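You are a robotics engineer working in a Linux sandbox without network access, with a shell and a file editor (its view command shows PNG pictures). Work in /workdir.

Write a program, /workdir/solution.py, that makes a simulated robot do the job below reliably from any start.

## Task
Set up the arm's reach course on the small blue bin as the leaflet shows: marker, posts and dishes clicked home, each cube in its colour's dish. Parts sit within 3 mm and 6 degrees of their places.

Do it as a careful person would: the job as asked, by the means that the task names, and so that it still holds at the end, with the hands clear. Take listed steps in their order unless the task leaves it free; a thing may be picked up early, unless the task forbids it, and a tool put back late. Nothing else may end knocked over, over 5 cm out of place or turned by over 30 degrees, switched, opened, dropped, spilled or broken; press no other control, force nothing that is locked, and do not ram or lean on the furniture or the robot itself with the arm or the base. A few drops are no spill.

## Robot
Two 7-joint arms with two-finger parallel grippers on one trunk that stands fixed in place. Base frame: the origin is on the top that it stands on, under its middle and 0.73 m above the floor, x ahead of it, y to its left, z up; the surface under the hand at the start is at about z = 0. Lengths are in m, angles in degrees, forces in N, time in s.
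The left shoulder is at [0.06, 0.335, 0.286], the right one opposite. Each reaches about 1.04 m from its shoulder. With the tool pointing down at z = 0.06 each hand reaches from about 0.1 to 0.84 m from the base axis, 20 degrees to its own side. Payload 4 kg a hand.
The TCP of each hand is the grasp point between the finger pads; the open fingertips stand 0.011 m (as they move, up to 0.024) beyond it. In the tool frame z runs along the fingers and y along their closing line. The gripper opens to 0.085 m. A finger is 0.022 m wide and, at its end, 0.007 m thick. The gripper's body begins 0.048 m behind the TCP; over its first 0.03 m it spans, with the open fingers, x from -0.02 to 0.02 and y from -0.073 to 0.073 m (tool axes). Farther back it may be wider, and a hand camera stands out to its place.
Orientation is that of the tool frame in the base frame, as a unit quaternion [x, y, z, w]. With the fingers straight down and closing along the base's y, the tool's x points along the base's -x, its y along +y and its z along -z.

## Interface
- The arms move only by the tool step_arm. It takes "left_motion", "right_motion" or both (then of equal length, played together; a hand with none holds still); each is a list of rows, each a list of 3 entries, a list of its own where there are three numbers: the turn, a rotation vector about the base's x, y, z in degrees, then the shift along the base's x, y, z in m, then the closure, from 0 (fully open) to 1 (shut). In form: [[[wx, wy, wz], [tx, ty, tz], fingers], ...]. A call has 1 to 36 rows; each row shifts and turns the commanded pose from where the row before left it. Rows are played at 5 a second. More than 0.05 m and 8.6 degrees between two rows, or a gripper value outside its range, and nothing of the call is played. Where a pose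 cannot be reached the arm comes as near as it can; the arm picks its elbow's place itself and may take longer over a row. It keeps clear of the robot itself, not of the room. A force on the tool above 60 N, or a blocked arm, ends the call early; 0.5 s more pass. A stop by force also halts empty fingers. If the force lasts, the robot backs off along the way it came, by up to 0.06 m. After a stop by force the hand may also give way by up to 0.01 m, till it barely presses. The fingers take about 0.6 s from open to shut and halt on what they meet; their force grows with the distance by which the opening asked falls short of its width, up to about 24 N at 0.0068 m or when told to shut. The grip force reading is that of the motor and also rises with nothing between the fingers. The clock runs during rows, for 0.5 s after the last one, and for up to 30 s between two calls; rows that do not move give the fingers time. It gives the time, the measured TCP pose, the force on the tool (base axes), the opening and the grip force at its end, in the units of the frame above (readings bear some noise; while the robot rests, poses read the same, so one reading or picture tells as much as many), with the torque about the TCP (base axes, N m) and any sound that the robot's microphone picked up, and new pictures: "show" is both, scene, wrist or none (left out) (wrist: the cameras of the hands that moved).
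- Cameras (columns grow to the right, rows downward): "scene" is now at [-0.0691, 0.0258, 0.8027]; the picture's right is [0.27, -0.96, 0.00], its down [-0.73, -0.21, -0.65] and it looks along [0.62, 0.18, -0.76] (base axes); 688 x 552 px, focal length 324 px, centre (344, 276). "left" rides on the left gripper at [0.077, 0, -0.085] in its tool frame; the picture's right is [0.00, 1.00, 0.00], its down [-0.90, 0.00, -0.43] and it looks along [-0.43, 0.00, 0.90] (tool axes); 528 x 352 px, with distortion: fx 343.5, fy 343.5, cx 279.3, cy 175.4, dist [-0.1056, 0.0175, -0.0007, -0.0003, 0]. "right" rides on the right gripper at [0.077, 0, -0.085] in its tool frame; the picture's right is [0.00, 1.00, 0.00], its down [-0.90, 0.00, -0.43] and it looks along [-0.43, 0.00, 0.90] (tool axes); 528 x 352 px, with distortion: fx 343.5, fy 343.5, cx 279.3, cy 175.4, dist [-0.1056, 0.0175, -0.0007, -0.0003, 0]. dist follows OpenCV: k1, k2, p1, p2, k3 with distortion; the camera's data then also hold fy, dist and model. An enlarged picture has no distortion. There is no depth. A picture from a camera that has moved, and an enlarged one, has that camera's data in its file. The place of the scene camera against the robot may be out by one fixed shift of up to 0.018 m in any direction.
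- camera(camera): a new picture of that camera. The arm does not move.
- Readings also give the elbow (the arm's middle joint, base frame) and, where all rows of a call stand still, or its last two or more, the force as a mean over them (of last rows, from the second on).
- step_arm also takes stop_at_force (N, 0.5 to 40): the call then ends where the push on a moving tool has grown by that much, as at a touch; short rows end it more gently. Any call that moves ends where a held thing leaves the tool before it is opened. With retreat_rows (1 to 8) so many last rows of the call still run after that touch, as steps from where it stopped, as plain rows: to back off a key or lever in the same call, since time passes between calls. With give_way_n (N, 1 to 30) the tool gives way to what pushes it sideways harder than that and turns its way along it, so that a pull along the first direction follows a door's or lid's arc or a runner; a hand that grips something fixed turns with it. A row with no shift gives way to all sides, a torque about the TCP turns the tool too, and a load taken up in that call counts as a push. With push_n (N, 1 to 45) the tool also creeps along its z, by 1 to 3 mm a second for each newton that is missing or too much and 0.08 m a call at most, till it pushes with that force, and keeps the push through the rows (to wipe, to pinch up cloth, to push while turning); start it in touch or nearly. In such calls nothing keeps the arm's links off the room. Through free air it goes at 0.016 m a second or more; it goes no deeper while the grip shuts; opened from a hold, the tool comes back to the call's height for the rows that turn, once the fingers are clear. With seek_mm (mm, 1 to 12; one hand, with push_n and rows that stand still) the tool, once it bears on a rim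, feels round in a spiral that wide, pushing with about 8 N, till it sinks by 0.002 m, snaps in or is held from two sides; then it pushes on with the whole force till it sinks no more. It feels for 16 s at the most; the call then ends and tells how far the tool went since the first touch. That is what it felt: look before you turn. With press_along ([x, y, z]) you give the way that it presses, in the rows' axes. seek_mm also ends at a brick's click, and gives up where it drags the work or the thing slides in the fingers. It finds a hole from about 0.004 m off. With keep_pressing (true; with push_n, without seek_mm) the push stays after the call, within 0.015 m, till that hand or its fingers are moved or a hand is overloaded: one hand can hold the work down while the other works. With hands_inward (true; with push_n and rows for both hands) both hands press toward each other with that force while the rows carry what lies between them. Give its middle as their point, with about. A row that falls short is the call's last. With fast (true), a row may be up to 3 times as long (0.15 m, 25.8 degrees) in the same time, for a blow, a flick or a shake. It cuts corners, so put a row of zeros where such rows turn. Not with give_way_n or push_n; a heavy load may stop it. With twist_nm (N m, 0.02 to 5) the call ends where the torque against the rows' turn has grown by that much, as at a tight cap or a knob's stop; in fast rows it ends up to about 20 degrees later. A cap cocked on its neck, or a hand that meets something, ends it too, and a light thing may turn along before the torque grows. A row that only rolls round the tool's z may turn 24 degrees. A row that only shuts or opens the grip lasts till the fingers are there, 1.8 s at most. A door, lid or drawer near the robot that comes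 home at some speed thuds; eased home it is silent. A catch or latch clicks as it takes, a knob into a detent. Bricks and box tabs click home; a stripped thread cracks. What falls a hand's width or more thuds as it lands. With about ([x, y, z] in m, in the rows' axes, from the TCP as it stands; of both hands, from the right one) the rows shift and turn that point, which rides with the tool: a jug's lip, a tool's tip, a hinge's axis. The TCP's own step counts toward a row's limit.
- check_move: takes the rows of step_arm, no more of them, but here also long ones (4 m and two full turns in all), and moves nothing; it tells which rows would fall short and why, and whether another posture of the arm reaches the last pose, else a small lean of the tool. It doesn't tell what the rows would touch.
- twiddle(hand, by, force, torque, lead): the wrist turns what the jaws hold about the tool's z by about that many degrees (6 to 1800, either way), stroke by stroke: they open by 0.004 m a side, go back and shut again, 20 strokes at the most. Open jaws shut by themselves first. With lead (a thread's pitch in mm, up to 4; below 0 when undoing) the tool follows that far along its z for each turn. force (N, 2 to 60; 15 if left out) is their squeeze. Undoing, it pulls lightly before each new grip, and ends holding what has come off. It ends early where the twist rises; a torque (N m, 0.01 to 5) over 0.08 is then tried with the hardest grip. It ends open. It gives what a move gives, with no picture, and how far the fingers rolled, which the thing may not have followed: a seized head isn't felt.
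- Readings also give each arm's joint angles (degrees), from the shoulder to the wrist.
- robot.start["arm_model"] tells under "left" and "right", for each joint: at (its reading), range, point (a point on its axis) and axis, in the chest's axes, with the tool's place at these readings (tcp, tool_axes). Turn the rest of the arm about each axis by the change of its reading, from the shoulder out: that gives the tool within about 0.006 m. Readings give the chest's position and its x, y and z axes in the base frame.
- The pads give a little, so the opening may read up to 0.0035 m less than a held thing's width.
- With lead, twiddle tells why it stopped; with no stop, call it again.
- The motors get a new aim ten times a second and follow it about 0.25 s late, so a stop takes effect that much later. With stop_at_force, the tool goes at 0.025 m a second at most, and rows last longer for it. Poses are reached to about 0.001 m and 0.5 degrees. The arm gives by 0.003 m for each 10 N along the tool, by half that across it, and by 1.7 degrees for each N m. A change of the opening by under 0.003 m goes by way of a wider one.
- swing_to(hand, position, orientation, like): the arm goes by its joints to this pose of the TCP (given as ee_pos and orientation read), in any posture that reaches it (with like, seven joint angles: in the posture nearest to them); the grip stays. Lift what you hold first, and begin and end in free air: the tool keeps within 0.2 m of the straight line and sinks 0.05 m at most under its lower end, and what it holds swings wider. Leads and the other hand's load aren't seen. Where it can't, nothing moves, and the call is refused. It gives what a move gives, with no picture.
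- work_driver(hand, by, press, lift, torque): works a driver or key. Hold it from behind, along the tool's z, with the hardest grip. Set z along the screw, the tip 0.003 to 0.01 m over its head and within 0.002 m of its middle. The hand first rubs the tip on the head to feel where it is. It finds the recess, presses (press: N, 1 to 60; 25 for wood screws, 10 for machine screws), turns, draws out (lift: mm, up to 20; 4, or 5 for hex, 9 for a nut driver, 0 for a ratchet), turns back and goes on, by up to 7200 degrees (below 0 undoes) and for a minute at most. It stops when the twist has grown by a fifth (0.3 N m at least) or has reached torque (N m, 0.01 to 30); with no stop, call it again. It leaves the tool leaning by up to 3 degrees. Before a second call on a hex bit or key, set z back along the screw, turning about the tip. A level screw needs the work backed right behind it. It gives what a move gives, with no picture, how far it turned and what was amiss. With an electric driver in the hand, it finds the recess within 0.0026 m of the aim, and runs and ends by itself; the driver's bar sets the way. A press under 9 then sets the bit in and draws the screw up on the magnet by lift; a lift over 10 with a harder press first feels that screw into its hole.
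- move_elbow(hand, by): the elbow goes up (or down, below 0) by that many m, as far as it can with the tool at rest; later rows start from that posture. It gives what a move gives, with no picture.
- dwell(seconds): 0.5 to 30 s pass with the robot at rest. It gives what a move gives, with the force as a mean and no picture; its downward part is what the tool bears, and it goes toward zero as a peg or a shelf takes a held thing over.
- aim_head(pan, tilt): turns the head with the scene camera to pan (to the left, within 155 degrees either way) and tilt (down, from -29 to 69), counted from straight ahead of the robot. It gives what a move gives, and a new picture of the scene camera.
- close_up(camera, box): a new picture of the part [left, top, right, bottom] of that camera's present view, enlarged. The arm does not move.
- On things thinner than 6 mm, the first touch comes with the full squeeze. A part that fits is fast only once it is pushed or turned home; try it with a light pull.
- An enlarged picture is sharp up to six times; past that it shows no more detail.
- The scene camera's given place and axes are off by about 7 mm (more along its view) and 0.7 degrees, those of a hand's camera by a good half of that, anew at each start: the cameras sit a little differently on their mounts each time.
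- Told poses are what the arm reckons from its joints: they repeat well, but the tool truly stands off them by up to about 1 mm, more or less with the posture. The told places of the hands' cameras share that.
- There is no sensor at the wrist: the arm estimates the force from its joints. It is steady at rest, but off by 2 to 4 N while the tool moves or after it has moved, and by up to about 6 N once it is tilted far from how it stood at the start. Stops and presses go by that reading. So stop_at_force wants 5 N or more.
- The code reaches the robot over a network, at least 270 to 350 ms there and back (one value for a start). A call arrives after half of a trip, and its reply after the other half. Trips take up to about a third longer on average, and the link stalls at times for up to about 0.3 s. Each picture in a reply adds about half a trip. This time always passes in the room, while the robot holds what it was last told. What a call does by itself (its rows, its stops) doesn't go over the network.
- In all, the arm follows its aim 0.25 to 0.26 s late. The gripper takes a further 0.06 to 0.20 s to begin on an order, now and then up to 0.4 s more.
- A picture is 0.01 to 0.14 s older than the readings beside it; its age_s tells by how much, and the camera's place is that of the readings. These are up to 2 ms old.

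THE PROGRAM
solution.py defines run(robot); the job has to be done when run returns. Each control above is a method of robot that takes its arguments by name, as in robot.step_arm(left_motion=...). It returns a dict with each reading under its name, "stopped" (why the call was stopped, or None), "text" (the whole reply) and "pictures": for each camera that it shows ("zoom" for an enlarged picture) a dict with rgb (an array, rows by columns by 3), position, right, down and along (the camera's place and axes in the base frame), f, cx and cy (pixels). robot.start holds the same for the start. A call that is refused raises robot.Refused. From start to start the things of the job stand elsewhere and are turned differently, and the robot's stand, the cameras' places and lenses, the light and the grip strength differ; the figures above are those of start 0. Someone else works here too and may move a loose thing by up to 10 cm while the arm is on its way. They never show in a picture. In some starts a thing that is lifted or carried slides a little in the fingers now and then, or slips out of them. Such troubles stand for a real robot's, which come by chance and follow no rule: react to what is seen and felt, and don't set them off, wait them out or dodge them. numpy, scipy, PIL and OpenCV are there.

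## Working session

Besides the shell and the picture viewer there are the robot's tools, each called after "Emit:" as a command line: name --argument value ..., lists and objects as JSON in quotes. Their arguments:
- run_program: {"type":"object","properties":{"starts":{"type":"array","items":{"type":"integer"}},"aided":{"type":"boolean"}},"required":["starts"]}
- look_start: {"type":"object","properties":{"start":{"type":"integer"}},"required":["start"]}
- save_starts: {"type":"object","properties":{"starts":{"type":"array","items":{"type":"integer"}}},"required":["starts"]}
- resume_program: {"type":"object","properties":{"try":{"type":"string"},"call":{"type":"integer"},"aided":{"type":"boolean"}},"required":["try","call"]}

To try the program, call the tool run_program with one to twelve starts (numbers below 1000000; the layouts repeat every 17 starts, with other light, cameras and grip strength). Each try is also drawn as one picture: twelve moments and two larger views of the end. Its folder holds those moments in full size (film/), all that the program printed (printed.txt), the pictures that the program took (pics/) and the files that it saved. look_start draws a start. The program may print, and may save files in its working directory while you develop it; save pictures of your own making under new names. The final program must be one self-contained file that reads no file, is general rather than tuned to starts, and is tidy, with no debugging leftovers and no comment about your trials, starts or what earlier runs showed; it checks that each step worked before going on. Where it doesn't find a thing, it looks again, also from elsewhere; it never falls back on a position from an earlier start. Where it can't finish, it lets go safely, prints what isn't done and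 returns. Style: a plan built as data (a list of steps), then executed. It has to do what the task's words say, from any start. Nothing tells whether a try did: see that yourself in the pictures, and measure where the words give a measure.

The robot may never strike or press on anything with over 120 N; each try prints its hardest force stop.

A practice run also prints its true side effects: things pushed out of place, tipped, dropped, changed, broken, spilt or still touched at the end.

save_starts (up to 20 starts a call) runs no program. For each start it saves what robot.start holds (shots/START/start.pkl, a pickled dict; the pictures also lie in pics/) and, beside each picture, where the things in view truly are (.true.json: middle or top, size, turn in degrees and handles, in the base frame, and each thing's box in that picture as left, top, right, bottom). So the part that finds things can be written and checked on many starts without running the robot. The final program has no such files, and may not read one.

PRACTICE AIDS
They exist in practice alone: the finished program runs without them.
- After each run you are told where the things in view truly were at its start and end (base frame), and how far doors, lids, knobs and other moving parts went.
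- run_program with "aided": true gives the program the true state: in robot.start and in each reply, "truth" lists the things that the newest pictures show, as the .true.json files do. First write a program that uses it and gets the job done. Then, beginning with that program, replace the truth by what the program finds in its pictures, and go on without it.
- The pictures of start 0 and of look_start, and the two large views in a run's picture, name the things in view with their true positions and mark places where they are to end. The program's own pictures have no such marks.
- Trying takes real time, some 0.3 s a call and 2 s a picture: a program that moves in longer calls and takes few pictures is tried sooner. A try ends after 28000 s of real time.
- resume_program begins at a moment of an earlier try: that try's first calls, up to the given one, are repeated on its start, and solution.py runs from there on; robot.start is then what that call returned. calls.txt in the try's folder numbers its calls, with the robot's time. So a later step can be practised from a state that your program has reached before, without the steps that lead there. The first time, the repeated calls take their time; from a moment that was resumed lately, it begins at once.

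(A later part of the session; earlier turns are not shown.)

```bash
cd /workdir; ls; wc -l src/*.py; cat src/10_head.py
```

```text
pics
runs
shots
solution.py
src
src_v1
src_v2
src_v3
src_v4
src_v5
src_v6
src_v6a
src_v7
src_v8
src_v8a
src_v9
start0
tools
view
   405 src/10_head.py
   514 src/20_see.py
   473 src/30_plan.py
   148 src/40_move.py
   606 src/50_job.py
   147 src/90_dev.py
  2293 total
"""Sets up the reach course on the small blue bin.

The job is a list of steps (build_plan) that Job carries out. Every part is found by fitting its shape
to the hand camera's pictures, and is checked after the grip, over its place and after the release.
Poses are 4 x 4 matrices in the base frame; a part's own frame has its origin in the middle of its
lower end and z along its axis. Lengths are in m.
"""
import itertools
from collections import namedtuple

import cv2
import numpy as np
from scipy.optimize import least_squares
from scipy.sparse.csgraph import dijkstra
from scipy.spatial import Delaunay
from scipy.spatial.distance import cdist
from scipy.spatial.transform import Rotation

# The leaflet's course: (column, row) of each hole, counted from the plate's middle by a reader who has
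# the yellow stripe nearest. Columns grow to the right, rows away from the stripe.
MARKER_HOLE = (1, -2)
POST_HOLES = {"yellow": (-1, -1), "green": (1, 0), "orange": (-1, 1), "pink": (0, 2)}
TOLERANCE, TURN_TOLERANCE = 0.003, 6

# The kit's measures.
PITCH = np.array([0.045, 0.046])
HOLES = np.array([[i * PITCH[0], j * PITCH[1], 0] for i in range(-1, 2) for j in range(-2, 3)])
PLATE_TOP, RIM_TOP, LID_FLOOR, HOLDER_TOP = 0.133, 0.128, 0.117, 0.018
STRIPE = np.array([[x, y, 0] for x in np.linspace(-0.066, 0.066, 11) for y in (-0.121, -0.111, -0.101)])
BIN_HALF, PLATE_HALF = (0.111, 0.165), (0.066, 0.121)
PEG, PIN, DISH_FLOOR, DISH_TOP, CUBE = 0.012, 0.010, 0.018, 0.024, 0.031
POST_BODY = {"yellow": 0.028, "green": 0.042, "orange": 0.056, "pink": 0.070}
LEAFLET_HALF, LEAFLET_DEPTH, LEAFLET_TOP, LEAFLET_LEAN = 0.21, 0.195, 0.268, np.radians(27)

# Colours: hue and its tolerance (degrees), and the saturations at which a pixel begins to count,
# counts in full, and is too strong to count.
Colour = namedtuple("Colour", "hue tolerance faint full strong")
PLASTIC = {"yellow": Colour(50, 15, 0.25, 0.50, 2), "green": Colour(135, 32, 0.18, 0.38, 2),
           "orange": Colour(23, 14, 0.42, 0.60, 2), "pink": Colour(325, 30, 0.15, 0.32, 2)}
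PAPER = {"yellow": Colour(49, 22, 0.10, 0.24, 0.68), "green": Colour(130, 40, 0.06, 0.15, 0.52),
         "orange": Colour(25, 16, 0.12, 0.26, 0.68), "pink": Colour(330, 32, 0.08, 0.20, 2)}
WOOD, BLUE, WHITE = Colour(30, 16, 0.12, 0.24, 0.58), Colour(203, 20, 0.35, 0.55, 2), None

# The hand, in the tool frame.
FULL_OPENING, FINGER_HALF = 0.0853, 0.011
CAMERA_PLACE = np.array([0.077, 0, -0.085])
CAMERA_AXES = np.array([[0, 1, 0], [-0.9025, 0, -0.4307], [-0.4307, 0, 0.9025]]).T
TOOL_DOWN = np.diag([-1.0, 1.0, -1.0])
UP = np.array([0.0, 0.0, 1.0])
RANDOM = np.random.default_rng(0)

# The way to and from a part, how far the fingers open to let it go, and the tool's greatest lean (degrees).
LIFT, BACK, LET_GO, STEEPEST = 0.025, 0.075, 0.011, 70

# Square grips: how much wider than the part the fingers open, and how much higher than usual they take it.
# Rough grips, which only serve to fetch a part out of a corner, open by more.
Style = namedtuple("Style", "spare higher")
STYLES = (Style(0.016, 0), Style(0.009, 0.004))
ROUGH_SPARES = (0.012, 0.022, 0.032, 0.070)

# The tilts (degrees) at which a part that has fallen can lie on the level.
LYING = {"marker": (90, 47, 180), "post": (90,), "dish": (47, 180, 90), "cube": (), "holder": ()}

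# The levels on which a part with a peg can stand, and how deep it is sunk in them.
STANDS = ((0, 0), (HOLDER_TOP, PEG), (HOLDER_TOP, 0), (LID_FLOOR, 0), (PLATE_TOP, PEG), (PLATE_TOP, 0))

# Forces (N) that feel for a seat, that find a peg's hole, that click a part home and that overcome a stiff catch.
FEEL, PROBE, CLICK, STIFF = 6, 11, 17, 27

# Where a part is tried around its aim while it meets the rim of its seat: a honeycomb, from the middle outward.
NUDGES = sorted((0.0015 * np.array([i + j / 2, 0.866 * j])
                 for i in range(-2, 3) for j in range(-2, 3) if abs(i + j) <= 2),
                key=lambda nudge: np.hypot(nudge[0], 1.1 * nudge[1]))

# Scores of a sighting: enough to follow a known part, to take it for found, to stop looking for it,
# and to be certain of the way up in which it rests.
FOLLOWED, FOUND, SURE, CERTAIN = 0.30, 0.42, 0.60, 0.78


class Setback(Exception):
    """An attempt that did not work out and may be tried again."""


# ---------------------------------------------------------------- geometry

def unit(vector):
    vector = np.asarray(vector, float)
    return vector / np.maximum(np.linalg.norm(vector, axis=-1, keepdims=True), 1e-12)


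def wrap(angle):
    return (angle + np.pi) % (2 * np.pi) - np.pi


def ramp(value, low, high):
    return np.clip((value - low) / (high - low), 0, 1)


def make_pose(rotation=np.eye(3), place=(0, 0, 0)):
    rotation, place = np.asarray(rotation, float), np.asarray(place, float)
    pose = np.zeros(np.broadcast_shapes(rotation.shape[:-2], place.shape[:-1]) + (4, 4))
    pose[..., :3, :3], pose[..., :3, 3], pose[..., 3, 3] = rotation, place, 1
    return pose


def turn(axis, angle):
    """Rotation matrices about 'x', 'y' or 'z' for angles (radians) of any shape."""
    angle = np.asarray(angle, float)
    vectors = angle.reshape(-1, 1) * np.eye(3)["xyz".index(axis)]
    return Rotation.from_rotvec(vectors).as_matrix().reshape(angle.shape + (3, 3))


def level_pose(x, y, z, yaw):
    return make_pose(turn("z", yaw), np.stack(np.broadcast_arrays(x, y, z), -1))


def yaw_of(pose):
    return np.arctan2(pose[..., 1, 0], pose[..., 0, 0])


def tilt_of(pose):
    return np.degrees(np.arccos(np.clip(pose[..., 2, 2], -1, 1)))


def shifted(pose, by):
    return make_pose(pose[..., :3, :3], pose[..., :3, 3] + by)


def to_world(pose, points):
    """Points of a frame in the base frame; several poses give one set of points each."""
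    place = pose[..., :3, 3] if pose.ndim == 2 else pose[..., None, :3, 3]
    return np.asarray(points) @ pose[..., :3, :3].swapaxes(-1, -2) + place


def to_local(pose, points):
    return (np.asarray(points) - pose[:3, 3]) @ pose[:3, :3]


def beyond(*excesses):
    """The signed distance from a shape, given how far points lie past its faces in square directions."""
    return np.sqrt(sum(np.maximum(excess, 0) ** 2 for excess in excesses)) + np.minimum(np.maximum.reduce(excesses), 0)


class Round:
    """Cylinders (bottom, top, radius) on one axis. The second is the body, with rings drawn on its top."""

    def __init__(self, *cylinders, rings=()):
        self.cylinders, self.rings = cylinders, rings
        self.low, self.high, self.radius = cylinders[min(1, len(cylinders) - 1)]
        self.middle = np.array([0, 0, (self.low + self.high) / 2])
        self.height = cylinders[-1][1]
        self.spins = np.radians(np.arange(0, 360, 15))

    def distance(self, points):
        radial = np.hypot(points[..., 0], points[..., 1])
        return np.minimum.reduce([beyond(radial - radius, np.abs(points[..., 2] - (low + high) / 2) - (high - low) / 2)
                                  for low, high, radius in self.cylinders])

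    def edges(self, eye):
        """Points on the edges as seen from eye, the edges' directions, and which belong to the body."""
        found = []
        circles = [(z, radius, index == 1) for index, (low, high, radius) in enumerate(self.cylinders)
                   for z in (low, high) if index == 1 or z in (0, self.height)]
        for z, radius, body in circles + [(self.high, radius, True) for radius in self.rings]:
            for angle in np.linspace(0, 2 * np.pi, int(10 + 1300 * radius), endpoint=False):
                cos, sin = np.cos(angle), np.sin(angle)
                found.append((radius * cos, radius * sin, z, -sin, cos, 0, body))
        for index, (low, high, radius) in enumerate(self.cylinders):
            if np.hypot(*eye[:2]) > radius:
                half = np.arccos(radius / np.hypot(*eye[:2]))
                for angle in np.arctan2(eye[1], eye[0]) + np.array([-half, half]):
                    found += [(radius * np.cos(angle), radius * np.sin(angle), z, 0, 0, 1, index == 1)
                              for z in np.arange(low + 0.0015, high - 0.001, 0.0025)]
        found = np.array(found)
        return found[:, :3], found[:, 3:6], found[:, 6] > 0


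class Block:
    """A box that stands on its origin."""

    def __init__(self, half_x, half_y, height):
        self.half = np.array([half_x, half_y, height / 2])
        self.low, self.high, self.radius, self.height = 0.0, height, half_x, height
        self.middle = np.array([0, 0, height / 2])
        self.spins = np.radians(np.arange(0, 360, 90))

    def distance(self, points):
        return beyond(*(np.abs(points[..., k] - self.middle[k]) - self.half[k] for k in range(3)))

    def edges(self, eye):
        points, directions = [], []
        for axis in range(3):
            for signs in itertools.product((-1, 1), repeat=2):
                for along in np.linspace(-0.75, 0.75, int(5 + 120 * self.half[axis])):
                    points.append(np.insert(np.array(signs, float), axis, along) * self.half + self.middle)
                    directions.append(np.eye(3)[axis])
        return np.array(points), np.array(directions), np.ones(len(points), bool)


class Balls:
    def __init__(self, centres, radii):
        self.centres, self.radii = centres, radii

    def distance(self, points):
        return (cdist(points.reshape(-1, 3), self.centres) - self.radii).min(1).reshape(points.shape[:-1])


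class Tub:
    """The bin: rounded, narrower below and recessed at its sides, with a rim round its lid and a latch at each end."""

    @staticmethod
    def distance(points):
        x, y, z = np.abs(points[..., 0]), np.abs(points[..., 1]), points[..., 2]
        taper = 0.004 + (0.017 + 0.004 * (y < 0.055)) * ramp(z, 0.1, 0)
        rim, wall = (beyond(x - BIN_HALF[0] + inset + radius, y - BIN_HALF[1] + inset + radius) - radius
                     for inset, radius in ((0, 0.035), (taper, 0.030)))
        return np.minimum.reduce([beyond(wall, z - LID_FLOOR),
                                  beyond(np.abs(rim + 0.01) - 0.01, np.abs(z - RIM_TOP + 0.012) - 0.012),
                                  beyond(x - 0.04, y - BIN_HALF[1] - 0.012, np.abs(z - 0.105) - 0.012)])


class Easel:
    """The leaflet on its stand: x along its lower edge, y from that edge to the back."""

    @staticmethod
    def distance(points):
        x, y, z = np.moveaxis(points, -1, 0)
        face = z * np.sin(LEAFLET_LEAN) - y * np.cos(LEAFLET_LEAN)
        return np.maximum.reduce([face, np.abs(x) - LEAFLET_HALF, y - LEAFLET_DEPTH, z - LEAFLET_TOP])

    @staticmethod
    def on_sheet(spots):
        across, up = np.moveaxis(np.asarray(spots, float), -1, 0)
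        return np.stack([across, up * np.sin(LEAFLET_LEAN), up * np.cos(LEAFLET_LEAN)], -1)


class Part:
    """A thing on the table. A part of the course also knows what carries it, and where."""

    def __init__(self, name, kind, shape, colour, base=None, seat=(0, 0, 0)):
        self.name, self.kind, self.shape, self.colour = name, kind, shape, colour
        self.base, self.seat = base, np.array(seat, float)
        self.width = CUBE if kind == "cube" else 2 * shape.radius
        self.pegged = kind in ("marker", "post")
        self.entry = {"dish": PIN, "cube": DISH_TOP - DISH_FLOOR}.get(kind, PEG)
        self.pose = None
        self.score = 0.0
        self.last_place = None
        self.ruled_out = []
        self.failed_picks = []
        self.attempts = 0
        self.vain_searches = 0
        self.propped = False
        self.seated = False
        self.home = False

    @property
    def middle(self):
        return to_world(self.pose, self.shape.middle)

    @property
    def strayed(self):
        """Whether the part has ever been lost or let go, so that it may lie any way up."""
        return self.last_place is not None

    @property
    def credible(self):
        """Whether the sighting is good enough for a grip: a clear one, or a faint one near where the part strayed."""
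        near = self.score > 0 and self.strayed and np.linalg.norm(self.middle - self.last_place) < 0.15
        return self.score > SURE or near

    def flipped(self, pose):
        """The pose with the part end for end and its body where it was."""
        return pose @ make_pose(turn("y", np.pi), 2 * self.shape.middle)

    def overlaps(self, other):
        return self.shape.distance(to_local(self.pose, other.middle)) < 0.5 * other.shape.radius

    def lose(self, last_pose, still_in_the_way=False):
        """Notes that the part has to be looked for. Its last pose may stay as something to keep clear of."""
        self.last_place = to_world(last_pose, self.shape.middle)
        self.pose = last_pose if still_in_the_way else None
        self.score, self.seated, self.home = 0.0, False, False

    def forget(self, mistaken_pose=None):
        """Drops a sighting that has not held up. Where it was shown to be mistaken, the part isn't sought again."""
        if mistaken_pose is not None:
            self.ruled_out.append(to_world(mistaken_pose, self.shape.middle))
        self.pose, self.score = None, 0.0


def build_kit():
    """The course's parts by name, in the order of the leaflet's steps, the low ones first."""
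    peg = (0, PEG, 0.005)
    marker = Round(peg, (PEG, 0.030, 0.016), rings=(0.0112, 0.0051))
    dish = Round((0, 0.015, 0.013), (0.015, DISH_TOP, 0.0265), rings=(0.0235,))
    cube = Block(0.015, 0.015, CUBE)
    posts, dishes, cubes = [], [], []
    for colour, hole in POST_HOLES.items():
        top = PEG + POST_BODY[colour]
        post = Round(peg, (PEG, top, 0.0075), (top, top + PIN, 0.004))
        posts.append(Part(f"{colour} post", "post", post, PLASTIC[colour], None, (*PITCH * hole, -PEG)))
        dishes.append(Part(f"{colour} dish", "dish", dish, PLASTIC[colour], posts[-1], (0, 0, top)))
        cubes.append(Part(f"{colour} cube", "cube", cube, PAPER[colour], dishes[-1], (0, 0, DISH_FLOOR)))
    first = Part("start marker", "marker", marker, WHITE, None, (*PITCH * MARKER_HOLE, -PEG))
    return {part.name: part for part in [first] + posts + dishes + cubes}


# Margin is the least gap that the hand keeps; the fingertips may come that near a floor without cost.
Obstacle = namedtuple("Obstacle", "shape pose margin floor")
TABLE = Obstacle(Block(3, 3, 0.5), make_pose(place=(0, 0, -0.5)), 0.001, True)
LOW_AIR = Obstacle(Block(3, 3, 0.555), make_pose(place=(0, 0, -0.5)), 0, False)
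UNSEEN = Obstacle(Block(3, 3, 0.5 + LEAFLET_TOP), make_pose(place=(0, 0, -0.5)), 0, False)
STAND = [Obstacle(Block(0.095, 0.035, 0.125), make_pose(place=(-0.03, 0, 0)), 0.005, False),
         Obstacle(Block(0.055, 0.055, 0.07), np.eye(4), 0.003, False),
         Obstacle(Block(0.03, 0.018, 0.68), make_pose(turn("y", -0.19), (0, 0, 0.1)), 0.010, False),
         Obstacle(Block(0.09, 0.09, 0.22), make_pose(place=(-0.10, 0, 0.70)), 0.015, False)]


class World:
    """What is known of the room."""

    def __init__(self, parts):
        self.parts = parts
        self.plate = None
        self.leaflet = None
        self.holder = Part("post holder", "holder", Block(0.024, 0.140, HOLDER_TOP), WOOD)
        self.arm_bases = []
        self.stay_high = True
        self.table_spots = []

    def move_plate(self, pose):
        """Takes a new pose of the plate; what sits on it goes along."""
        for part in self.parts.values():
            if part.seated:
                part.pose = pose @ np.linalg.inv(self.plate) @ part.pose
        self.plate = pose

    def goal(self, part):
        """The part's place as the leaflet has it."""
        return (self.plate if part.base is None else self.goal(part.base)) @ make_pose(place=part.seat)

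    def landing(self, part):
        """The part's place on what carries it, as that stands now."""
        base = self.plate if part.base is None else part.base.pose
        return make_pose(self.plate[:3, :3], to_world(base, part.seat))

    def offset(self, part):
        """How far the part is from its place: the shift of its middle, and its turn in degrees."""
        error = np.linalg.inv(self.goal(part)) @ part.pose
        twist = abs(np.degrees(wrap(4 * yaw_of(error))) / 4) * (part.kind == "cube")
        return np.linalg.norm(to_world(error, part.shape.middle) - part.shape.middle), np.hypot(tilt_of(error), twist)

    def fixtures(self, without=None):
        """The obstacles that stay where they are: the robot's stand, the bin, the leaflet and the course so far."""
        found = STAND + self.arm_bases
        if self.leaflet is not None:
            found.append(Obstacle(Easel, self.leaflet, 0.008, False))
        if self.plate is not None:
            foot = shifted(self.plate, -UP * self.plate[2, 3])
            found.append(Obstacle(Block(*PLATE_HALF, self.plate[2, 3]), foot, 0.001, True))
            found.append(Obstacle(Tub, foot, 0.001, False))
        for part in [self.holder] + [part for part in self.parts.values() if part.home]:
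            if part.pose is not None and part is not without:
                carries = part is self.holder or (without is not None and part is without.base)
                found.append(Obstacle(part.shape, part.pose, 0.001 if carries else 0.002, carries))
        return found

    def things(self, without=None):
        """The fixtures and the loose parts."""
        return self.fixtures(without) + [Obstacle(part.shape, part.pose, 0.002, False) for part in self.parts.values()
                                         if part.pose is not None and not part.home and part is not without]

    def obstacles(self, arm, without=None):
        """All that an arm has to keep clear of."""
        return [UNSEEN if self.stay_high else TABLE, arm.other_arm] + self.things(without)

    def on_known_table(self, points):
        """Whether the points lie among spots where something has been seen to stand."""
        return Delaunay(np.array(self.table_spots)[:, :2]).find_simplex(points[..., :2]) >= 0

    def floor(self, points):
        """The height of what lies under the points. Those that are low enough may be under the bin's rim."""
        points = np.asarray(points, float)
        height = np.zeros(points.shape[:-1])
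        tiers = [(self.holder.pose, self.holder.shape.half[:2], HOLDER_TOP),
                 (self.plate, BIN_HALF, LID_FLOOR), (self.plate, PLATE_HALF, PLATE_TOP)]
        for pose, half, top in tiers:
            if pose is not None:
                over = (np.abs(to_local(pose, points)[..., :2]) < half).all(-1) & (points[..., 2] > top - 0.02)
                height = np.where(over, top, height)
        return height


def gap(obstacles, points):
    return np.minimum.reduce([item.shape.distance(to_local(item.pose, points)) for item in obstacles])


def hidden(obstacles, points, eye, depth=0.001):
    """Whether an obstacle stands between each of the points and the eye."""
    steps = np.concatenate([np.arange(0.0005, 0.03, 0.004), np.arange(0.03, 0.35, 0.009)])
    steps = np.minimum(steps, np.linalg.norm(eye - points, axis=-1)[..., None])
    lines = points[..., None, :] + steps[..., None] * unit(eye - points)[..., None, :]
    return (gap(obstacles, lines) < -depth).any(-1)
```

```bash
cd /workdir; cat -n src/50_job.py
```

```text
     1	
     2	# ---------------------------------------------------------------- the job
     3	
     4	class Job:
     5	    """Carries out the steps of the plan."""
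     6	
     7	    def __init__(self, robot):
     8	        self.world = World(build_kit())
     9	        self.hands = Hands(robot, self.world)
    10	        self.way_back = None
    11	        self.inspected = False
    12	
    13	    # Getting to know the table
    14	
    15	    def find_bin(self):
    16	        """Finds the plate with the head camera, parking the arms where they are in the way."""
    17	        hands = self.hands
    18	        aims = [None] + [(pan, tilt) for tilt in (50, 66) for pan in (15, 55, -25, -65)]
    19	        for parked, tries in ((hands.arms[1], aims[:1]), (hands.arms[0], aims)):
    20	            hands.select(parked)
    21	            hands.park()
    22	            for aim in tries:
    23	                reply = hands.call("aim_head", pan=aim[0], tilt=aim[1]) if aim else hands.call("camera", camera="scene")
    24	                self.world.plate = self.plate_in_scene(View(reply["pictures"]["scene"]))
    25	                if self.world.plate is not None:
    26	                    hands.select(hands.arms[0])
    27	                    return
    28	        raise Setback("the peg plate was not found")
    29	
    30	    def plate_in_scene(self, view):
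    31	        blue = blur(np.float32(likeness(view.hsv, BLUE)), 0.08 * view.focal)
    32	        for pixel in peaks(blue, 0.15 * view.focal, 0.08, 4):
    33	            near = view.on_level(pixel, PLATE_TOP)
    34	            half = np.minimum(np.array([0.30, 0.24]) * view.scale(near), view.size / 2)
    35	            middle = np.clip(pixel, half, view.size - half)
    36	            if np.hypot(*near[:2]) < 1.2:
    37	                box = [int(edge) for edge in (*middle - half, *middle + half)]
    38	                zoom = self.hands.call("close_up", camera="scene", box=box)["pictures"]["zoom"]
    39	                plate = find_plate(View(zoom, cast=view.cast), near)
    40	                if plate is not None:
    41	                    return plate
    42	        return None
    43	
    44	    def find_leaflet(self):
    45	        """Finds the leaflet's stand, the one tall thing near the bin. Till then the hand stays above its height."""
    46	        world = self.world
    47	        self.use(min(self.hands.arms, key=lambda arm: np.linalg.norm(arm.shoulder - world.plate[:3, 3])), False)
    48	        spread = np.array([[x, y, 0] for x in (-0.2, -0.1, 0, 0.1, 0.2) for y in (-0.08, 0, 0.08)])
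    49	        best_pose, best_score = None, 1.2
    50	        for tried, bearing in enumerate(np.radians([0, 25, -25, 90, -90, 180])):
    51	            if best_score > 2 or (best_pose is not None and tried >= 3):
    52	                break
    53	            frame = world.plate @ make_pose(turn("z", bearing)) @ make_pose(place=(0, 0.38, -0.02))
    54	            view = self.hands.look_at(frame[:3, 3], 0.48, to_world(frame, spread), facing=unit(UP - frame[:3, 1]))
    55	            pose, score = (None, 0) if view is None else find_leaflet(view)
    56	            if score > best_score:
    57	                best_pose, best_score = pose, score
    58	        world.leaflet, world.stay_high = best_pose, False
    59	
    60	    def use(self, arm, calibrated=True):
    61	        """Changes to an arm. Its camera is measured against the plate's holes before its first work."""
    62	        if arm is not self.hands.arm:
    63	            self.hands.park()
    64	            self.hands.select(arm)
    65	        if calibrated and not arm.calibrated:
    66	            self.calibrate()
    67	
    68	    def calibrate(self):
    69	        sightings, tools = [], []
    70	        for distance in (0.36, 0.27, 0.22, 0.30, 0.24, 0.28, 0.33):
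    71	            view = self.view_plate(distance, tools)
    72	            tools.append(self.hands.tool)
    73	            holes, pixels = match_holes(view, self.world.plate)
    74	            if len(holes) >= 6:
    75	                sightings.append((view, holes, pixels))
    76	            if len(sightings) >= 4:
    77	                plate, mount, misfit = adjust(sightings, self.world.plate, with_mount=True)
    78	                if misfit < 0.6:
    79	                    self.hands.arm.mount, self.hands.arm.calibrated = mount, True
    80	                    self.world.move_plate(plate)
    81	                    return
    82	                sightings.pop(0)
    83	        raise Setback("the hand camera could not be measured against the plate")
    84	
    85	    def view_plate(self, distance, earlier=()):
    86	        """Takes a view of the whole plate and finds the plate in it anew."""
    87	        plate = self.world.plate
    88	        points = to_world(plate, np.concatenate([HOLES, STRIPE[4::12]]) + 0.003 * UP)
    89	        view = self.hands.look_at(plate[:3, 3], distance, points, earlier=earlier)
    90	        if view is None:
    91	            raise Setback("the hand camera cannot be brought over the plate")
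    92	        found = find_plate(view, plate[:3, 3]) if distance > 0.3 else None
    93	        if found is not None:
    94	            self.world.move_plate(found)
    95	        return view
    96	
    97	    def check_plate(self, view):
    98	        """Brings the plate's pose up to date from the holes in a view. The fewer they are, the less it may change."""
    99	        holes, pixels = match_holes(view, self.world.plate)
   100	        if len(holes) < 2:
   101	            return False
   102	        plate, _, misfit = adjust([(view, holes, pixels)], self.world.plate)
   103	        change = np.linalg.norm(to_world(plate, holes) - to_world(self.world.plate, holes), axis=1).mean()
   104	        if misfit > 1 or change > 0.002 * len(holes):
   105	            return False
   106	        self.world.move_plate(plate)
   107	        return True
   108	
   109	    def find_parts(self):
   110	        world = self.world
   111	        self.use(self.hands.arm)
   112	        self.search([world.holder, *world.parts.values()], world.plate[:3, 3], 0.38, 10)
   113	        corners = [(x * 0.08, y * 0.14, 0) for x in (-1, 1) for y in (-1, 1)]
   114	        world.table_spots += [*to_world(world.plate, corners), *(arm.shoulder for arm in self.hands.arms)]
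   115	
   116	    def search(self, wanted, centre, spread, views):
   117	        """Looks around a centre, each time where most is still unseen, till the wanted parts are found."""
   118	        world, hands = self.world, self.hands
   119	        cells, fixtures = table_cells(world) + 0.012 * UP, world.fixtures()
   120	        corners = cells[:, None] + 0.02 * np.array([[1, 0, 0], [-1, 0, 0], [0, 1, 0], [0, -1, 0]])
   121	        covered, room = gap(fixtures, corners) < 0.005, gap(fixtures, cells)
   122	        weights = np.exp(-(np.linalg.norm((cells - centre)[:, :2], axis=1) / spread) ** 2) * (room > 0.005)
   123	        weights *= cells[:, 2] < LID_FLOOR if len(wanted) > 1 else np.where(room < 0.03, 3, 1)
   124	        neighbours = ramp(cdist(cells, cells), 0.17, 0.08)
   125	        for _ in range(3 * views):
   126	            if views == 0 or all(part.score > SURE for part in wanted):
   127	                break
   128	            best = (neighbours @ weights).argmax()
   129	            near = np.linalg.norm(cells - cells[best], axis=1) < 0.3
   130	            view = hands.look_at(cells[best], 0.38, cells[near], weights[near])
   131	            weights *= 1 - 0.5 * neighbours[best]
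   132	            if view is not None:
   133	                views -= 1
   134	                self.notice(view)
   135	                shown = view.shows(view.project(corners), 5) & ~hidden(fixtures, corners, view.eye)
   136	                weights[(shown | covered).all(1) & (np.linalg.norm(cells - view.eye, axis=1) < 0.6)] *= 0.04
   137	
   138	    def notice(self, view, target=None):
   139	        """Brings the loose parts up to date with a view. Where two claim one spot, the newer or better fit has it."""
   140	        world = self.world
   141	        loose = [part for part in (world.holder, *world.parts.values()) if not part.home]
   142	        fits = {part: self.track(view, part, 0.55 if part is target else 0.85) for part in loose}
   143	        for part in loose:
   144	            known = min(part.score, max(fits[part] + 0.07, SURE)) if part is target else part.score
   145	            if known < (0.9 if target is None else CERTAIN if part is target else SURE) and not part.seated:
   146	                seen, propped = spot(view, world, part, world.fixtures(without=part))
   147	                if seen.score > max(known + 0.03, FOUND):
   148	                    part.pose, part.score, part.propped, fits[part] = seen.pose, seen.score, propped, seen.score
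   149	        placed = sorted((part for part in world.parts.values() if part.pose is not None),
   150	                        key=lambda part: (part.seated, max(fits.get(part, 0), SURE), part.score))
   151	        for worse, better in itertools.combinations(placed, 2):
   152	            if worse.pose is not None and not worse.seated and (worse.overlaps(better) or better.overlaps(worse)):
   153	                worse.forget()
   154	        world.table_spots += [part.middle for part in placed if part.score > SURE]
   155	
   156	    def track(self, view, part, plain):
   157	        """Measures a known part anew and tells how well it fits. It is gone if missing from a plain enough view.
   158	
   159	        A seated part keeps the pose from its check, which has the better views.
   160	        """
   161	        if part.score == 0 or np.linalg.norm(part.middle - view.eye) > 0.55:
   162	            return 0.0
   163	        obstacles = self.world.things(without=part)
   164	        share = visible_share(view, part, part.pose, obstacles)
   165	        if share < plain - 0.15:
   166	            return 0.0
   167	        seen = (seated_fit if part.seated else follow)(view, self.world, part, obstacles)
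   168	        if seen.score > FOLLOWED:
   169	            part.pose = part.pose if part.seated else seen.pose
   170	            part.score = max(part.score, seen.score * seen.alone, FOLLOWED)
   171	        elif share > plain and part.credible:
   172	            part.lose(part.pose, still_in_the_way=part.score > SURE)
   173	        elif share > plain:
   174	            part.forget()
   175	        return seen.score * seen.alone
   176	
   177	    def locate(self, part):
   178	        """Looks for a part whose pose isn't known: first where it was last, then farther around."""
   179	        if part.score == 0 and part.strayed:
   180	            self.search([part], part.last_place, 0.15, 6)
   181	        for arm in sorted(self.hands.arms, key=lambda arm: arm is not self.hands.arm):
   182	            if part.score == 0 and part.vain_searches < 4:
   183	                self.use(arm)
   184	                self.search([part], self.world.plate[:3, 3], 0.45, 10)
   185	        if part.score == 0:
   186	            part.vain_searches += 1
   187	            part.ruled_out.clear()
   188	            part.last_place = part.last_place if part.strayed else self.world.plate[:3, 3]
   189	            raise Setback(f"the {part.name} was not found")
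   190	
   191	    # Putting a part in its place
   192	
   193	    def install(self, part):
   194	        """Puts a part in its place, if what carries it is there. One that ends well off the middle is set right."""
   195	        if part.home or not (part.base is None or part.base.home):
   196	            return
   197	        self.inspected = False
   198	        part.attempts += 1
   199	        for allowed in TOLERANCE * np.array([0.5, 0.6, 0.75, 1]):
   200	            self.take(part)
   201	            self.seat(part)
   202	            if self.check(part, self.hands.look(), allowed):
   203	                return
   204	        raise Setback(f"the {part.name} is not home")
   205	
   206	    def take(self, part):
   207	        """Gets the part into a grip that fits its place, setting it down on the way where that is needed."""
   208	        for _ in range(4):
   209	            move = self.fetch(part)
   210	            if move.place is None:
   211	                return
   212	            self.set_down(part, move)
   213	        raise Setback(f"the {part.name} could not be taken so that it fits")
   214	
   215	    def choose_move(self, part):
   216	        """The best way to take the part. It has a place only where the part first has to be set down elsewhere."""
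   217	        move = (self.onward_move(part, part.pose, part.propped) or self.clearing_move(part, square_picks)
   218	                or self.clearing_move(part, rough_picks, end_picks))
   219	        if move is None or (move.cost > 11 and move.jaws.open > move.jaws.shut + STYLES[0].spare):
   220	            move = self.shoving_move(part) or move
   221	        if move is not None:
   222	            return move
   223	        for other in self.world.parts.values():
   224	            if other.score == 0:
   225	                other.forget()
   226	        if part.score > SURE:
   227	            part.lose(part.pose, still_in_the_way=True)
   228	        else:
   229	            part.forget(part.pose)
   230	        raise Setback(f"the {part.name} cannot be reached")
   231	
   232	    def onward_move(self, part, pose, propped=False):
   233	        """The move that takes an upright part from a pose to its place, or sets another more upright; or None."""
   234	        world, picks = self.world, self.picks(part, pose, square_picks)
   235	        if tilt_of(pose) < 10 and not propped:
   236	            move = direct_move(picks, world, part)
   237	            return move and move._replace(place=None)
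   238	        moves = side_moves(picks, world, part, set_down_rotations(part, tilt_of(pose) - 25))
   239	        return next((move for move in moves[:6] if can_carry(move, world, part)), None)
   240	
   241	    def clearing_move(self, part, *finders):
   242	        """A move that sets the part down elsewhere as it is, if possible where it can be taken onward; or None."""
   243	        moves = side_moves(self.picks(part, part.pose, *finders), self.world, part, [part.pose[:3, :3]])
   244	        first = None
   245	        for move in (move for move in moves[:24:2] if can_carry(move, self.world, part)):
   246	            if self.onward_move(part, move.place @ move.grip):
   247	                return move
   248	            first = first or move
   249	        return first
   250	
   251	    def shoving_move(self, part):
   252	        """A push that leaves the part where it can be gripped, or else in more room than it has now; or None."""
   253	        things = self.world.things(without=part)
   254	        best, best_room = None, gap(things, part.middle + 0.1 * UP)
< truncated lines 255-332 >
...ift < 0.004
   333	        for pick, leeway in [(change @ move.pick, 0.002)] + [(move.pick, 0.003)] * int(loose):
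   334	            if can_serve(move._replace(pick=pick), self.world, part, leeway):
   335	                return move._replace(pick=pick)
   336	        return None
   337	
   338	    def note_grip(self, part):
   339	        """Measures where the part sits in the fingers before it is lifted, and makes sure of its colour."""
   340	        hands = self.hands
   341	        seen = held_fit(hands.look(), part, hands.tool @ hands.grip, (0.003, 0.001, 0, 0, 0, 0))
   342	        if seen.tint < 0.3:
   343	            hands.held = None
   344	            part.forget(part.pose)
   345	            raise Setback(f"what the fingers took is not the {part.name}")
   346	        if seen.score > 0.5:
   347	            hands.grip = np.linalg.inv(hands.tool) @ seen.pose
   348	            hands.arm.grip_middles.append(hands.grip[1, 3])
   349	            hands.grip[1, 3] = np.median(hands.arm.grip_middles)
   350	
   351	    def slide(self, part):
   352	        """How far the part has slid down in the fingers since they took it."""
   353	        hands = self.hands
   354	        pose = hands.tool @ hands.grip
   355	        seen = held_fit(hands.look(), part, pose, (0, 0.001, 0.004, 0, 10 * (part.kind == "dish"), 0))
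   356	        if tilt_of(np.linalg.inv(pose) @ seen.pose) > 8 or seen.score < 0.2:
   357	            raise Setback(f"the {part.name} has turned in the fingers")
   358	        return np.clip((pose - seen.pose)[2, 3], 0, 0.01) * (seen.score > FOUND)
   359	
   360	    def set_down(self, part, move):
   361	        """Carries the held part to the move's place on the table and leaves it there."""
   362	        hands = self.hands
   363	        hands.withdraw()
   364	        hands.travel(approach(move.place)[-1])
   365	        if not hands.glide(approach(move.place)[2], shifted(move.place, 0.008 * UP), touch=6):
   366	            hands.push(move.place, FEEL)
   367	        self.release(part, move.place @ move.grip)
   368	
   369	    def release(self, part, pose):
   370	        hands = self.hands
   371	        part.pose, part.score, part.propped, hands.held = pose, FOLLOWED, False, None
   372	        part.last_place = part.middle
   373	        hands.set_opening(max(part.width, hands.opening) + LET_GO)
   374	        hands.withdraw()
   375	
   376	    def seat(self, part):
   377	        """Takes the held part to its place, puts it in, moves it to the middle of its play and lets go."""
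   378	        hands = self.hands
   379	        if not part.seated:
   380	            hands.withdraw()
   381	            self.put_in(part, self.line_up(part))
   382	        place = self.tool_for(part, self.world.goal(part), hands.tool)
   383	        if np.hypot(*(place - hands.tool)[:2, 3]) > 0.001 or np.abs(place - hands.tool)[:3, :3].max() > 0.03:
   384	            hands.glide(shifted(place, (hands.tool - place)[2, 3] * UP), touch=8, pace=0.002)
   385	            hands.push(hands.tool, FEEL if part.kind == "cube" else CLICK)
   386	        self.release(part, hands.tool @ hands.grip)
   387	
   388	    def tool_for(self, part, pose, like):
   389	        """The tool pose nearest to like that has the held part at a pose."""
   390	        tools = spun(part, pose) @ np.linalg.inv(self.hands.grip)
   391	        best = tools[np.einsum("nij,ij->n", tools[:, :3, :3], like[:3, :3]).argmax()]
   392	        if isinstance(part.shape, Round):
   393	            spin = yaw_of(like[:3, :3] @ best[:3, :3].T)
   394	            best = pose @ make_pose(turn("z", spin)) @ np.linalg.inv(pose) @ best
   395	        return best
   396	
   397	    def line_up(self, part):
   398	        """Brings the held part just over its place. Gives the tool's pose for the part at home.
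   399	
   400	        Where too few of the plate's holes show on the way in, the plate is checked from higher up first.
   401	        """
   402	        hands, world, checked = self.hands, self.world, False
   403	        for _ in range(3):
   404	            moves = place_options(hands.present_move(), world, part, spun(part, world.landing(part)))
   405	            if not moves:
   406	                break
   407	            hands.travel(approach(moves[0].place)[-1])
   408	            view = hands.look()
   409	            if not self.check_plate(view) and not checked:
   410	                checked = self.check_plate(self.view_plate(0.36))
   411	                continue
   412	            if part.base is not None:
   413	                self.measure(part.base, view, Obstacle(part.shape, hands.tool @ hands.grip, 0, False), least=0.8)
   414	            place = self.realign(part, moves[0].place)
   415	            if place is None:
   416	                continue
   417	            hands.reach(approach(place)[2], shifted(place, (part.entry + 0.010) * UP), touch=8)
   418	            self.check_plate(hands.look())
   419	            place = self.realign(part, place)
   420	            if place is not None:
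   421	                return place
   422	            hands.withdraw()
   423	        raise Setback(f"the {part.name} cannot be lined up with its place")
   424	
   425	    def realign(self, part, place):
   426	        """Corrects the place by what is now known of the course; None if it is out of reach from here."""
   427	        hands, world = self.hands, self.world
   428	        if hands.opening < part.width - 0.004:
   429	            raise Setback(f"the {part.name} has slid to its thin end")
   430	        corrected = self.tool_for(part, world.landing(part), place)
   431	        move = hands.present_move()._replace(pick=corrected, jaws=jaws_for(part.width))
   432	        near = np.hypot(*(corrected - place)[:2, 3]) < 0.02
   433	        return corrected if near and can_serve(move, world, part, 0.0015) else None
   434	
   435	    def put_in(self, part, place):
   436	        """Lowers the part into its seat and clicks it home. While it meets the rim, it is lifted and tried anew."""
   437	        hands = self.hands
   438	        sideways = np.array([np.cross(place[:3, 1], UP), place[:3, 1]]) * (1, 1, 0)
   439	        rim, entered = part.entry, part.entry - 0.003
   440	        for tried, nudge in enumerate(NUDGES):
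   441	            aim = shifted(place, nudge @ sideways)
   442	            over = shifted(aim, (rim + 0.004) * UP)
   443	            hands.glide(shifted(hands.tool, max((over - hands.tool)[2, 3], 0) * UP), over, touch=12)
   444	            hands.push(aim, FEEL if not part.pegged else PROBE if tried else CLICK)
   445	            height = (hands.tool - aim)[2, 3]
   446	            rim = max(rim, height)
   447	            if not part.seated and (height < entered or height - self.slide(part) < entered):
   448	                self.press_home(part, aim)
   449	            if part.seated:
   450	                hands.grip = np.linalg.inv(shifted(aim, (hands.tool - aim)[2, 3] * UP)) @ place @ hands.grip
   451	                return
   452	            place = self.aim_anew(part, place)
   453	        raise Setback(f"the {part.name} does not go into its seat")
   454	
   455	    def aim_anew(self, part, place):
   456	        """Corrects the place while the part rests on the rim. The bin may have moved, and a dish in the fingers."""
   457	        hands, view = self.hands, self.hands.look()
   458	        self.check_plate(view)
   459	        landing, pose = self.world.landing(part), hands.tool @ hands.grip
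   460	        if part.kind == "dish":
   461	            resting = shifted(pose, ((landing - pose)[2, 3] + part.entry) * UP)
   462	            seen = held_fit(view, part, resting, (0.004, 0.001, 0, 0, 3, 0))
   463	            if seen.score > SURE:
   464	                hands.grip = np.linalg.inv(hands.tool) @ shifted(pose, (seen.pose - pose)[:3, 3] * (1, 1, 0))
   465	        return self.tool_for(part, landing, place)
   466	
   467	    def press_home(self, part, place):
   468	        """Presses a part that has entered its seat till it is heard to click. A cube just lies there.
   469	
   470	        A post that had strayed and goes all the way down without a click is taken to be upside down.
   471	        """
   472	        hands = self.hands
   473	        part.seated = part.kind == "cube"
   474	        for force in (CLICK, STIFF):
   475	            if not part.seated:
   476	                hands.push(place, force)
   477	        if part.seated or not part.pegged or (hands.tool - place)[2, 3] > 0.004:
   478	            return
   479	        if hands.tool[2, 3] - finger_reach(part.width) < PLATE_TOP + 0.003:
   480	            self.grip_higher(part)
   481	            hands.push(place, STIFF)
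   482	        if not part.seated:
   483	            if part.kind == "post" and part.strayed:
   484	                hands.grip = part.flipped(hands.grip)
   485	            raise Setback(f"the {part.name} does not click")
   486	
   487	    def grip_higher(self, part):
   488	        """Takes a new grip on a part that stands in its hole, since the fingertips have met the plate."""
   489	        hands = self.hands
   490	        hands.set_opening(part.width + LET_GO)
   491	        hands.glide(shifted(hands.tool, 0.006 * UP))
   492	        hands.set_opening(0)
   493	
   494	    def measure(self, part, view, *covers, least=FOUND):
   495	        """Measures a part at its place; tells whether the view shows it there."""
   496	        obstacles = self.world.things(without=part) + list(covers)
   497	        if visible_share(view, part, self.world.landing(part), obstacles) < 0.4:
   498	            return False
   499	        seen = seated_fit(view, self.world, part, obstacles)
   500	        if seen.score < least:
   501	            return False
   502	        part.pose, part.score = seen.pose, seen.score
   503	        return True
   504	
   505	    def sits(self, part, view, allowed=TOLERANCE):
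   506	        return (part.seated and self.measure(part, view, least=SURE if part.kind == "cube" else FOUND)
   507	                and (np.array(self.world.offset(part)) < (allowed, TURN_TOLERANCE)).all())
   508	
   509	    def check(self, part, view=None, allowed=TOLERANCE):
   510	        """Looks whether the part sits in its place: in the view given, and if need be from other sides."""
   511	        hands, tools = self.hands, []
   512	        part.score = 0.0
   513	        while len(tools) < (3 if part.score == 0 else 2):
   514	            if view is None:
   515	                middle = to_world(self.world.goal(part), part.shape.middle)
   516	                view = hands.look_at(middle, 0.22, (middle + 0.02 * UP)[None], earlier=tools)
   517	            tools.append(hands.tool)
   518	            if view is not None:
   519	                self.check_plate(view)
   520	                if self.sits(part, view, allowed):
   521	                    part.home = True
   522	                    return True
   523	            view = None
   524	        part.home = False
   525	        if part.score == 0:
   526	            part.lose(part.pose, still_in_the_way=True)
   527	        elif part.kind == "cube" and tilt_of(part.pose) > TURN_TOLERANCE / 2:
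   528	            part.seated = False
   529	        return False
   530	
   531	    def recover(self):
   532	        """After a setback: sets down what is held, opens the fingers and gets clear."""
   533	        hands, part = self.hands, self.hands.held
   534	        if part is not None and part.seated:
   535	            self.release(part, hands.tool @ hands.grip)
   536	        elif part is not None:
   537	            hands.withdraw()
   538	            part.pose = hands.tool @ hands.grip
   539	            rotations = [*set_down_rotations(part), part.pose[:3, :3]]
   540	            self.set_down(part, (side_moves([hands.present_move()], self.world, part, rotations) + [self.way_back])[0])
   541	        elif hands.tool[2, 3] < 0.25:
   542	            hands.set_opening(hands.opening + LET_GO)
   543	            hands.withdraw()
   544	
   545	    # Finishing
   546	
   547	    def inspect(self):
   548	        """Looks over the course if it has changed. A part not seen in place gets a closer look, as does its base."""
   549	        world = self.world
   550	        placed = [part for part in world.parts.values() if part.home]
   551	        if self.inspected:
   552	            return
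   553	        view = self.view_plate(0.31)
   554	        self.check_plate(view)
   555	        for part in placed:
   556	            if not any(other.base is part for other in placed) and not self.sits(part, view):
   557	                while part is not None and not self.check(part) and not part.seated:
   558	                    part = part.base
   559	        self.inspected = True
   560	
   561	    def park(self):
   562	        self.hands.park()
   563	
   564	
   565	Step = namedtuple("Step", "title action arguments tries essential")
   566	
   567	
   568	def build_plan(parts):
   569	    """The leaflet's steps in their order. Within a step, a part that failed is tried again after the others."""
   570	    def placing(kind, tries):
   571	        return [Step(f"put in the {part.name}", Job.install, (part,), tries, False)
   572	                for part in parts.values() if part.kind == kind]
   573	
   574	    kinds = ("marker", "post", "dish", "cube")
   575	    building = [step for kind in kinds for step in placing(kind, 4) + placing(kind, 3)]
   576	    mending = [Step("inspect the course", Job.inspect, (), 2, False),
   577	               *(step for kind in kinds for step in placing(kind, 3))]
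   578	    return [Step("find the bin", Job.find_bin, (), 2, True),
   579	            Step("find the leaflet's stand", Job.find_leaflet, (), 2, True),
   580	            Step("find the parts", Job.find_parts, (), 2, True),
   581	            *building, *mending, *mending,
   582	            Step("take the hand away", Job.park, (), 2, False)]
   583	
   584	
   585	def execute(job, step):
   586	    """Carries out a step, recovering after each setback. Tells whether it worked."""
   587	    for _ in range(step.tries):
   588	        try:
   589	            step.action(job, *step.arguments)
   590	            return True
   591	        except Exception as trouble:
   592	            print(f"{step.title}: {trouble}")
   593	        try:
   594	            job.recover()
   595	        except Exception as trouble:
   596	            print(f"getting clear: {trouble}")
   597	    return False
   598	
   599	
   600	def run(robot):
   601	    job = Job(robot)
   602	    for step in build_plan(job.world.parts):
   603	        if not execute(job, step) and step.essential:
   604	            break
   605	    missing = [part.name for part in job.world.parts.values() if not part.home]
   606	    print("Not done: " + ", ".join(missing) if missing else "The course is set up.")
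```

```bash
cd /workdir; sed -n 250,340p src/50_job.py
```

```text
    def shoving_move(self, part):
        """A push that leaves the part where it can be gripped, or else in more room than it has now; or None."""
        things = self.world.things(without=part)
        best, best_room = None, gap(things, part.middle + 0.1 * UP)
        for move in self.picks(part, part.pose, shoves) if part.score > SURE else ():
            pose = move.place @ move.grip
            if self.picks(part, pose, square_picks):
                return move
            room = gap(things, to_world(pose, part.shape.middle) + 0.1 * UP)
            best, best_room = (move, room) if room > best_room else (best, best_room)
        return best

    def picks(self, part, pose, *finders):
        """The finders' ways to take a part with either arm; changing arms counts against a way."""
        hands, picks = self.hands, []
        for arm in hands.arms:
            extra = 0 if arm is hands.arm else 1.5 if arm.calibrated else 2.5
            picks += [pick._replace(cost=pick.cost + extra)
                      for finder in finders for pick in finder(arm, self.world, part, hands.joints(arm), pose)]
        return sorted(picks, key=lambda pick: pick.cost)

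    def fetch(self, part):
        """Grips the part, looking at it on the way since it may have been moved."""
        hands = self.hands
        for _ in range(5):
            self.locate(part)
            move = self.choose_move(part)
            self.use(move.arm)
            hands.set_opening(move.jaws.open)
            hands.travel(approach(move.pick)[-1])
            move = self.aim(part, move, 0.015)
            if move is None:
                continue
            part.failed_picks.append(move.pick)
            hands.reach(approach(move.pick)[2], touch=8)
            move = self.aim(part, move, 0.006)
            if move is None:
                part.failed_picks.pop()
                hands.glide(shifted(hands.tool, -BACK * hands.tool[:3, 2]))
                continue
            hands.reach(move.pick, touch=8)
            if move.jaws == SHUT:
                hands.glide(move.place, touch=8)
                part.lose(hands.tool @ move.grip, still_in_the_way=True)
                hands.withdraw()
                continue
            self.grasp(part, move)
            part.failed_picks.clear()
            return move
        raise Setback(f"the {part.name} was not where it had been seen")

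    def grasp(self, part, move):
        """Shuts the fingers. A grip that is to take the part to its place has to have its very width."""
        hands = self.hands
        hands.set_opening(0)
        if hands.opening < 0.004 or (move.place is None and not -0.005 < hands.opening - part.width < 0.004):
            part.lose(part.pose, still_in_the_way=True)
            raise Setback(f"the fingers missed the {part.name}")
        hands.held, hands.grip = part, np.linalg.inv(hands.tool) @ move.pick @ move.grip
        hands.grip[1, 3] = move.grip[1, 3] + np.median(hands.arm.grip_middles)
        self.way_back = move._replace(place=hands.tool, grip=hands.grip)
        if move.place is None and not part.seated:
            self.note_grip(part)

    def aim(self, part, move, limit):
        """Looks at the part and corrects the move; None if the part is off by more than limit or hemmed in.

        A move that only takes the part aside may do without a small correction for which there is no room.
        """
        before, faint, view = part.pose, part.score <= SURE, self.hands.look()
        if part.seated:
            self.check_plate(view)
        self.notice(view, part)
        if not part.credible:
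            if faint:
                part.forget(before)
            return None
        change = part.pose @ np.linalg.inv(before)
        shift = np.linalg.norm((change @ move.pick - move.pick)[:3, 3])
        if shift > limit or np.trace(change[:3, :3]) < 2.9:
            return None
        loose = move.place is not None and shift < 0.004
        for pick, leeway in [(change @ move.pick, 0.002)] + [(move.pick, 0.003)] * int(loose):
            if can_serve(move._replace(pick=pick), self.world, part, leeway):
                return move._replace(pick=pick)
        return None

    def note_grip(self, part):
        """Measures where the part sits in the fingers before it is lifted, and makes sure of its colour."""
        hands = self.hands
```

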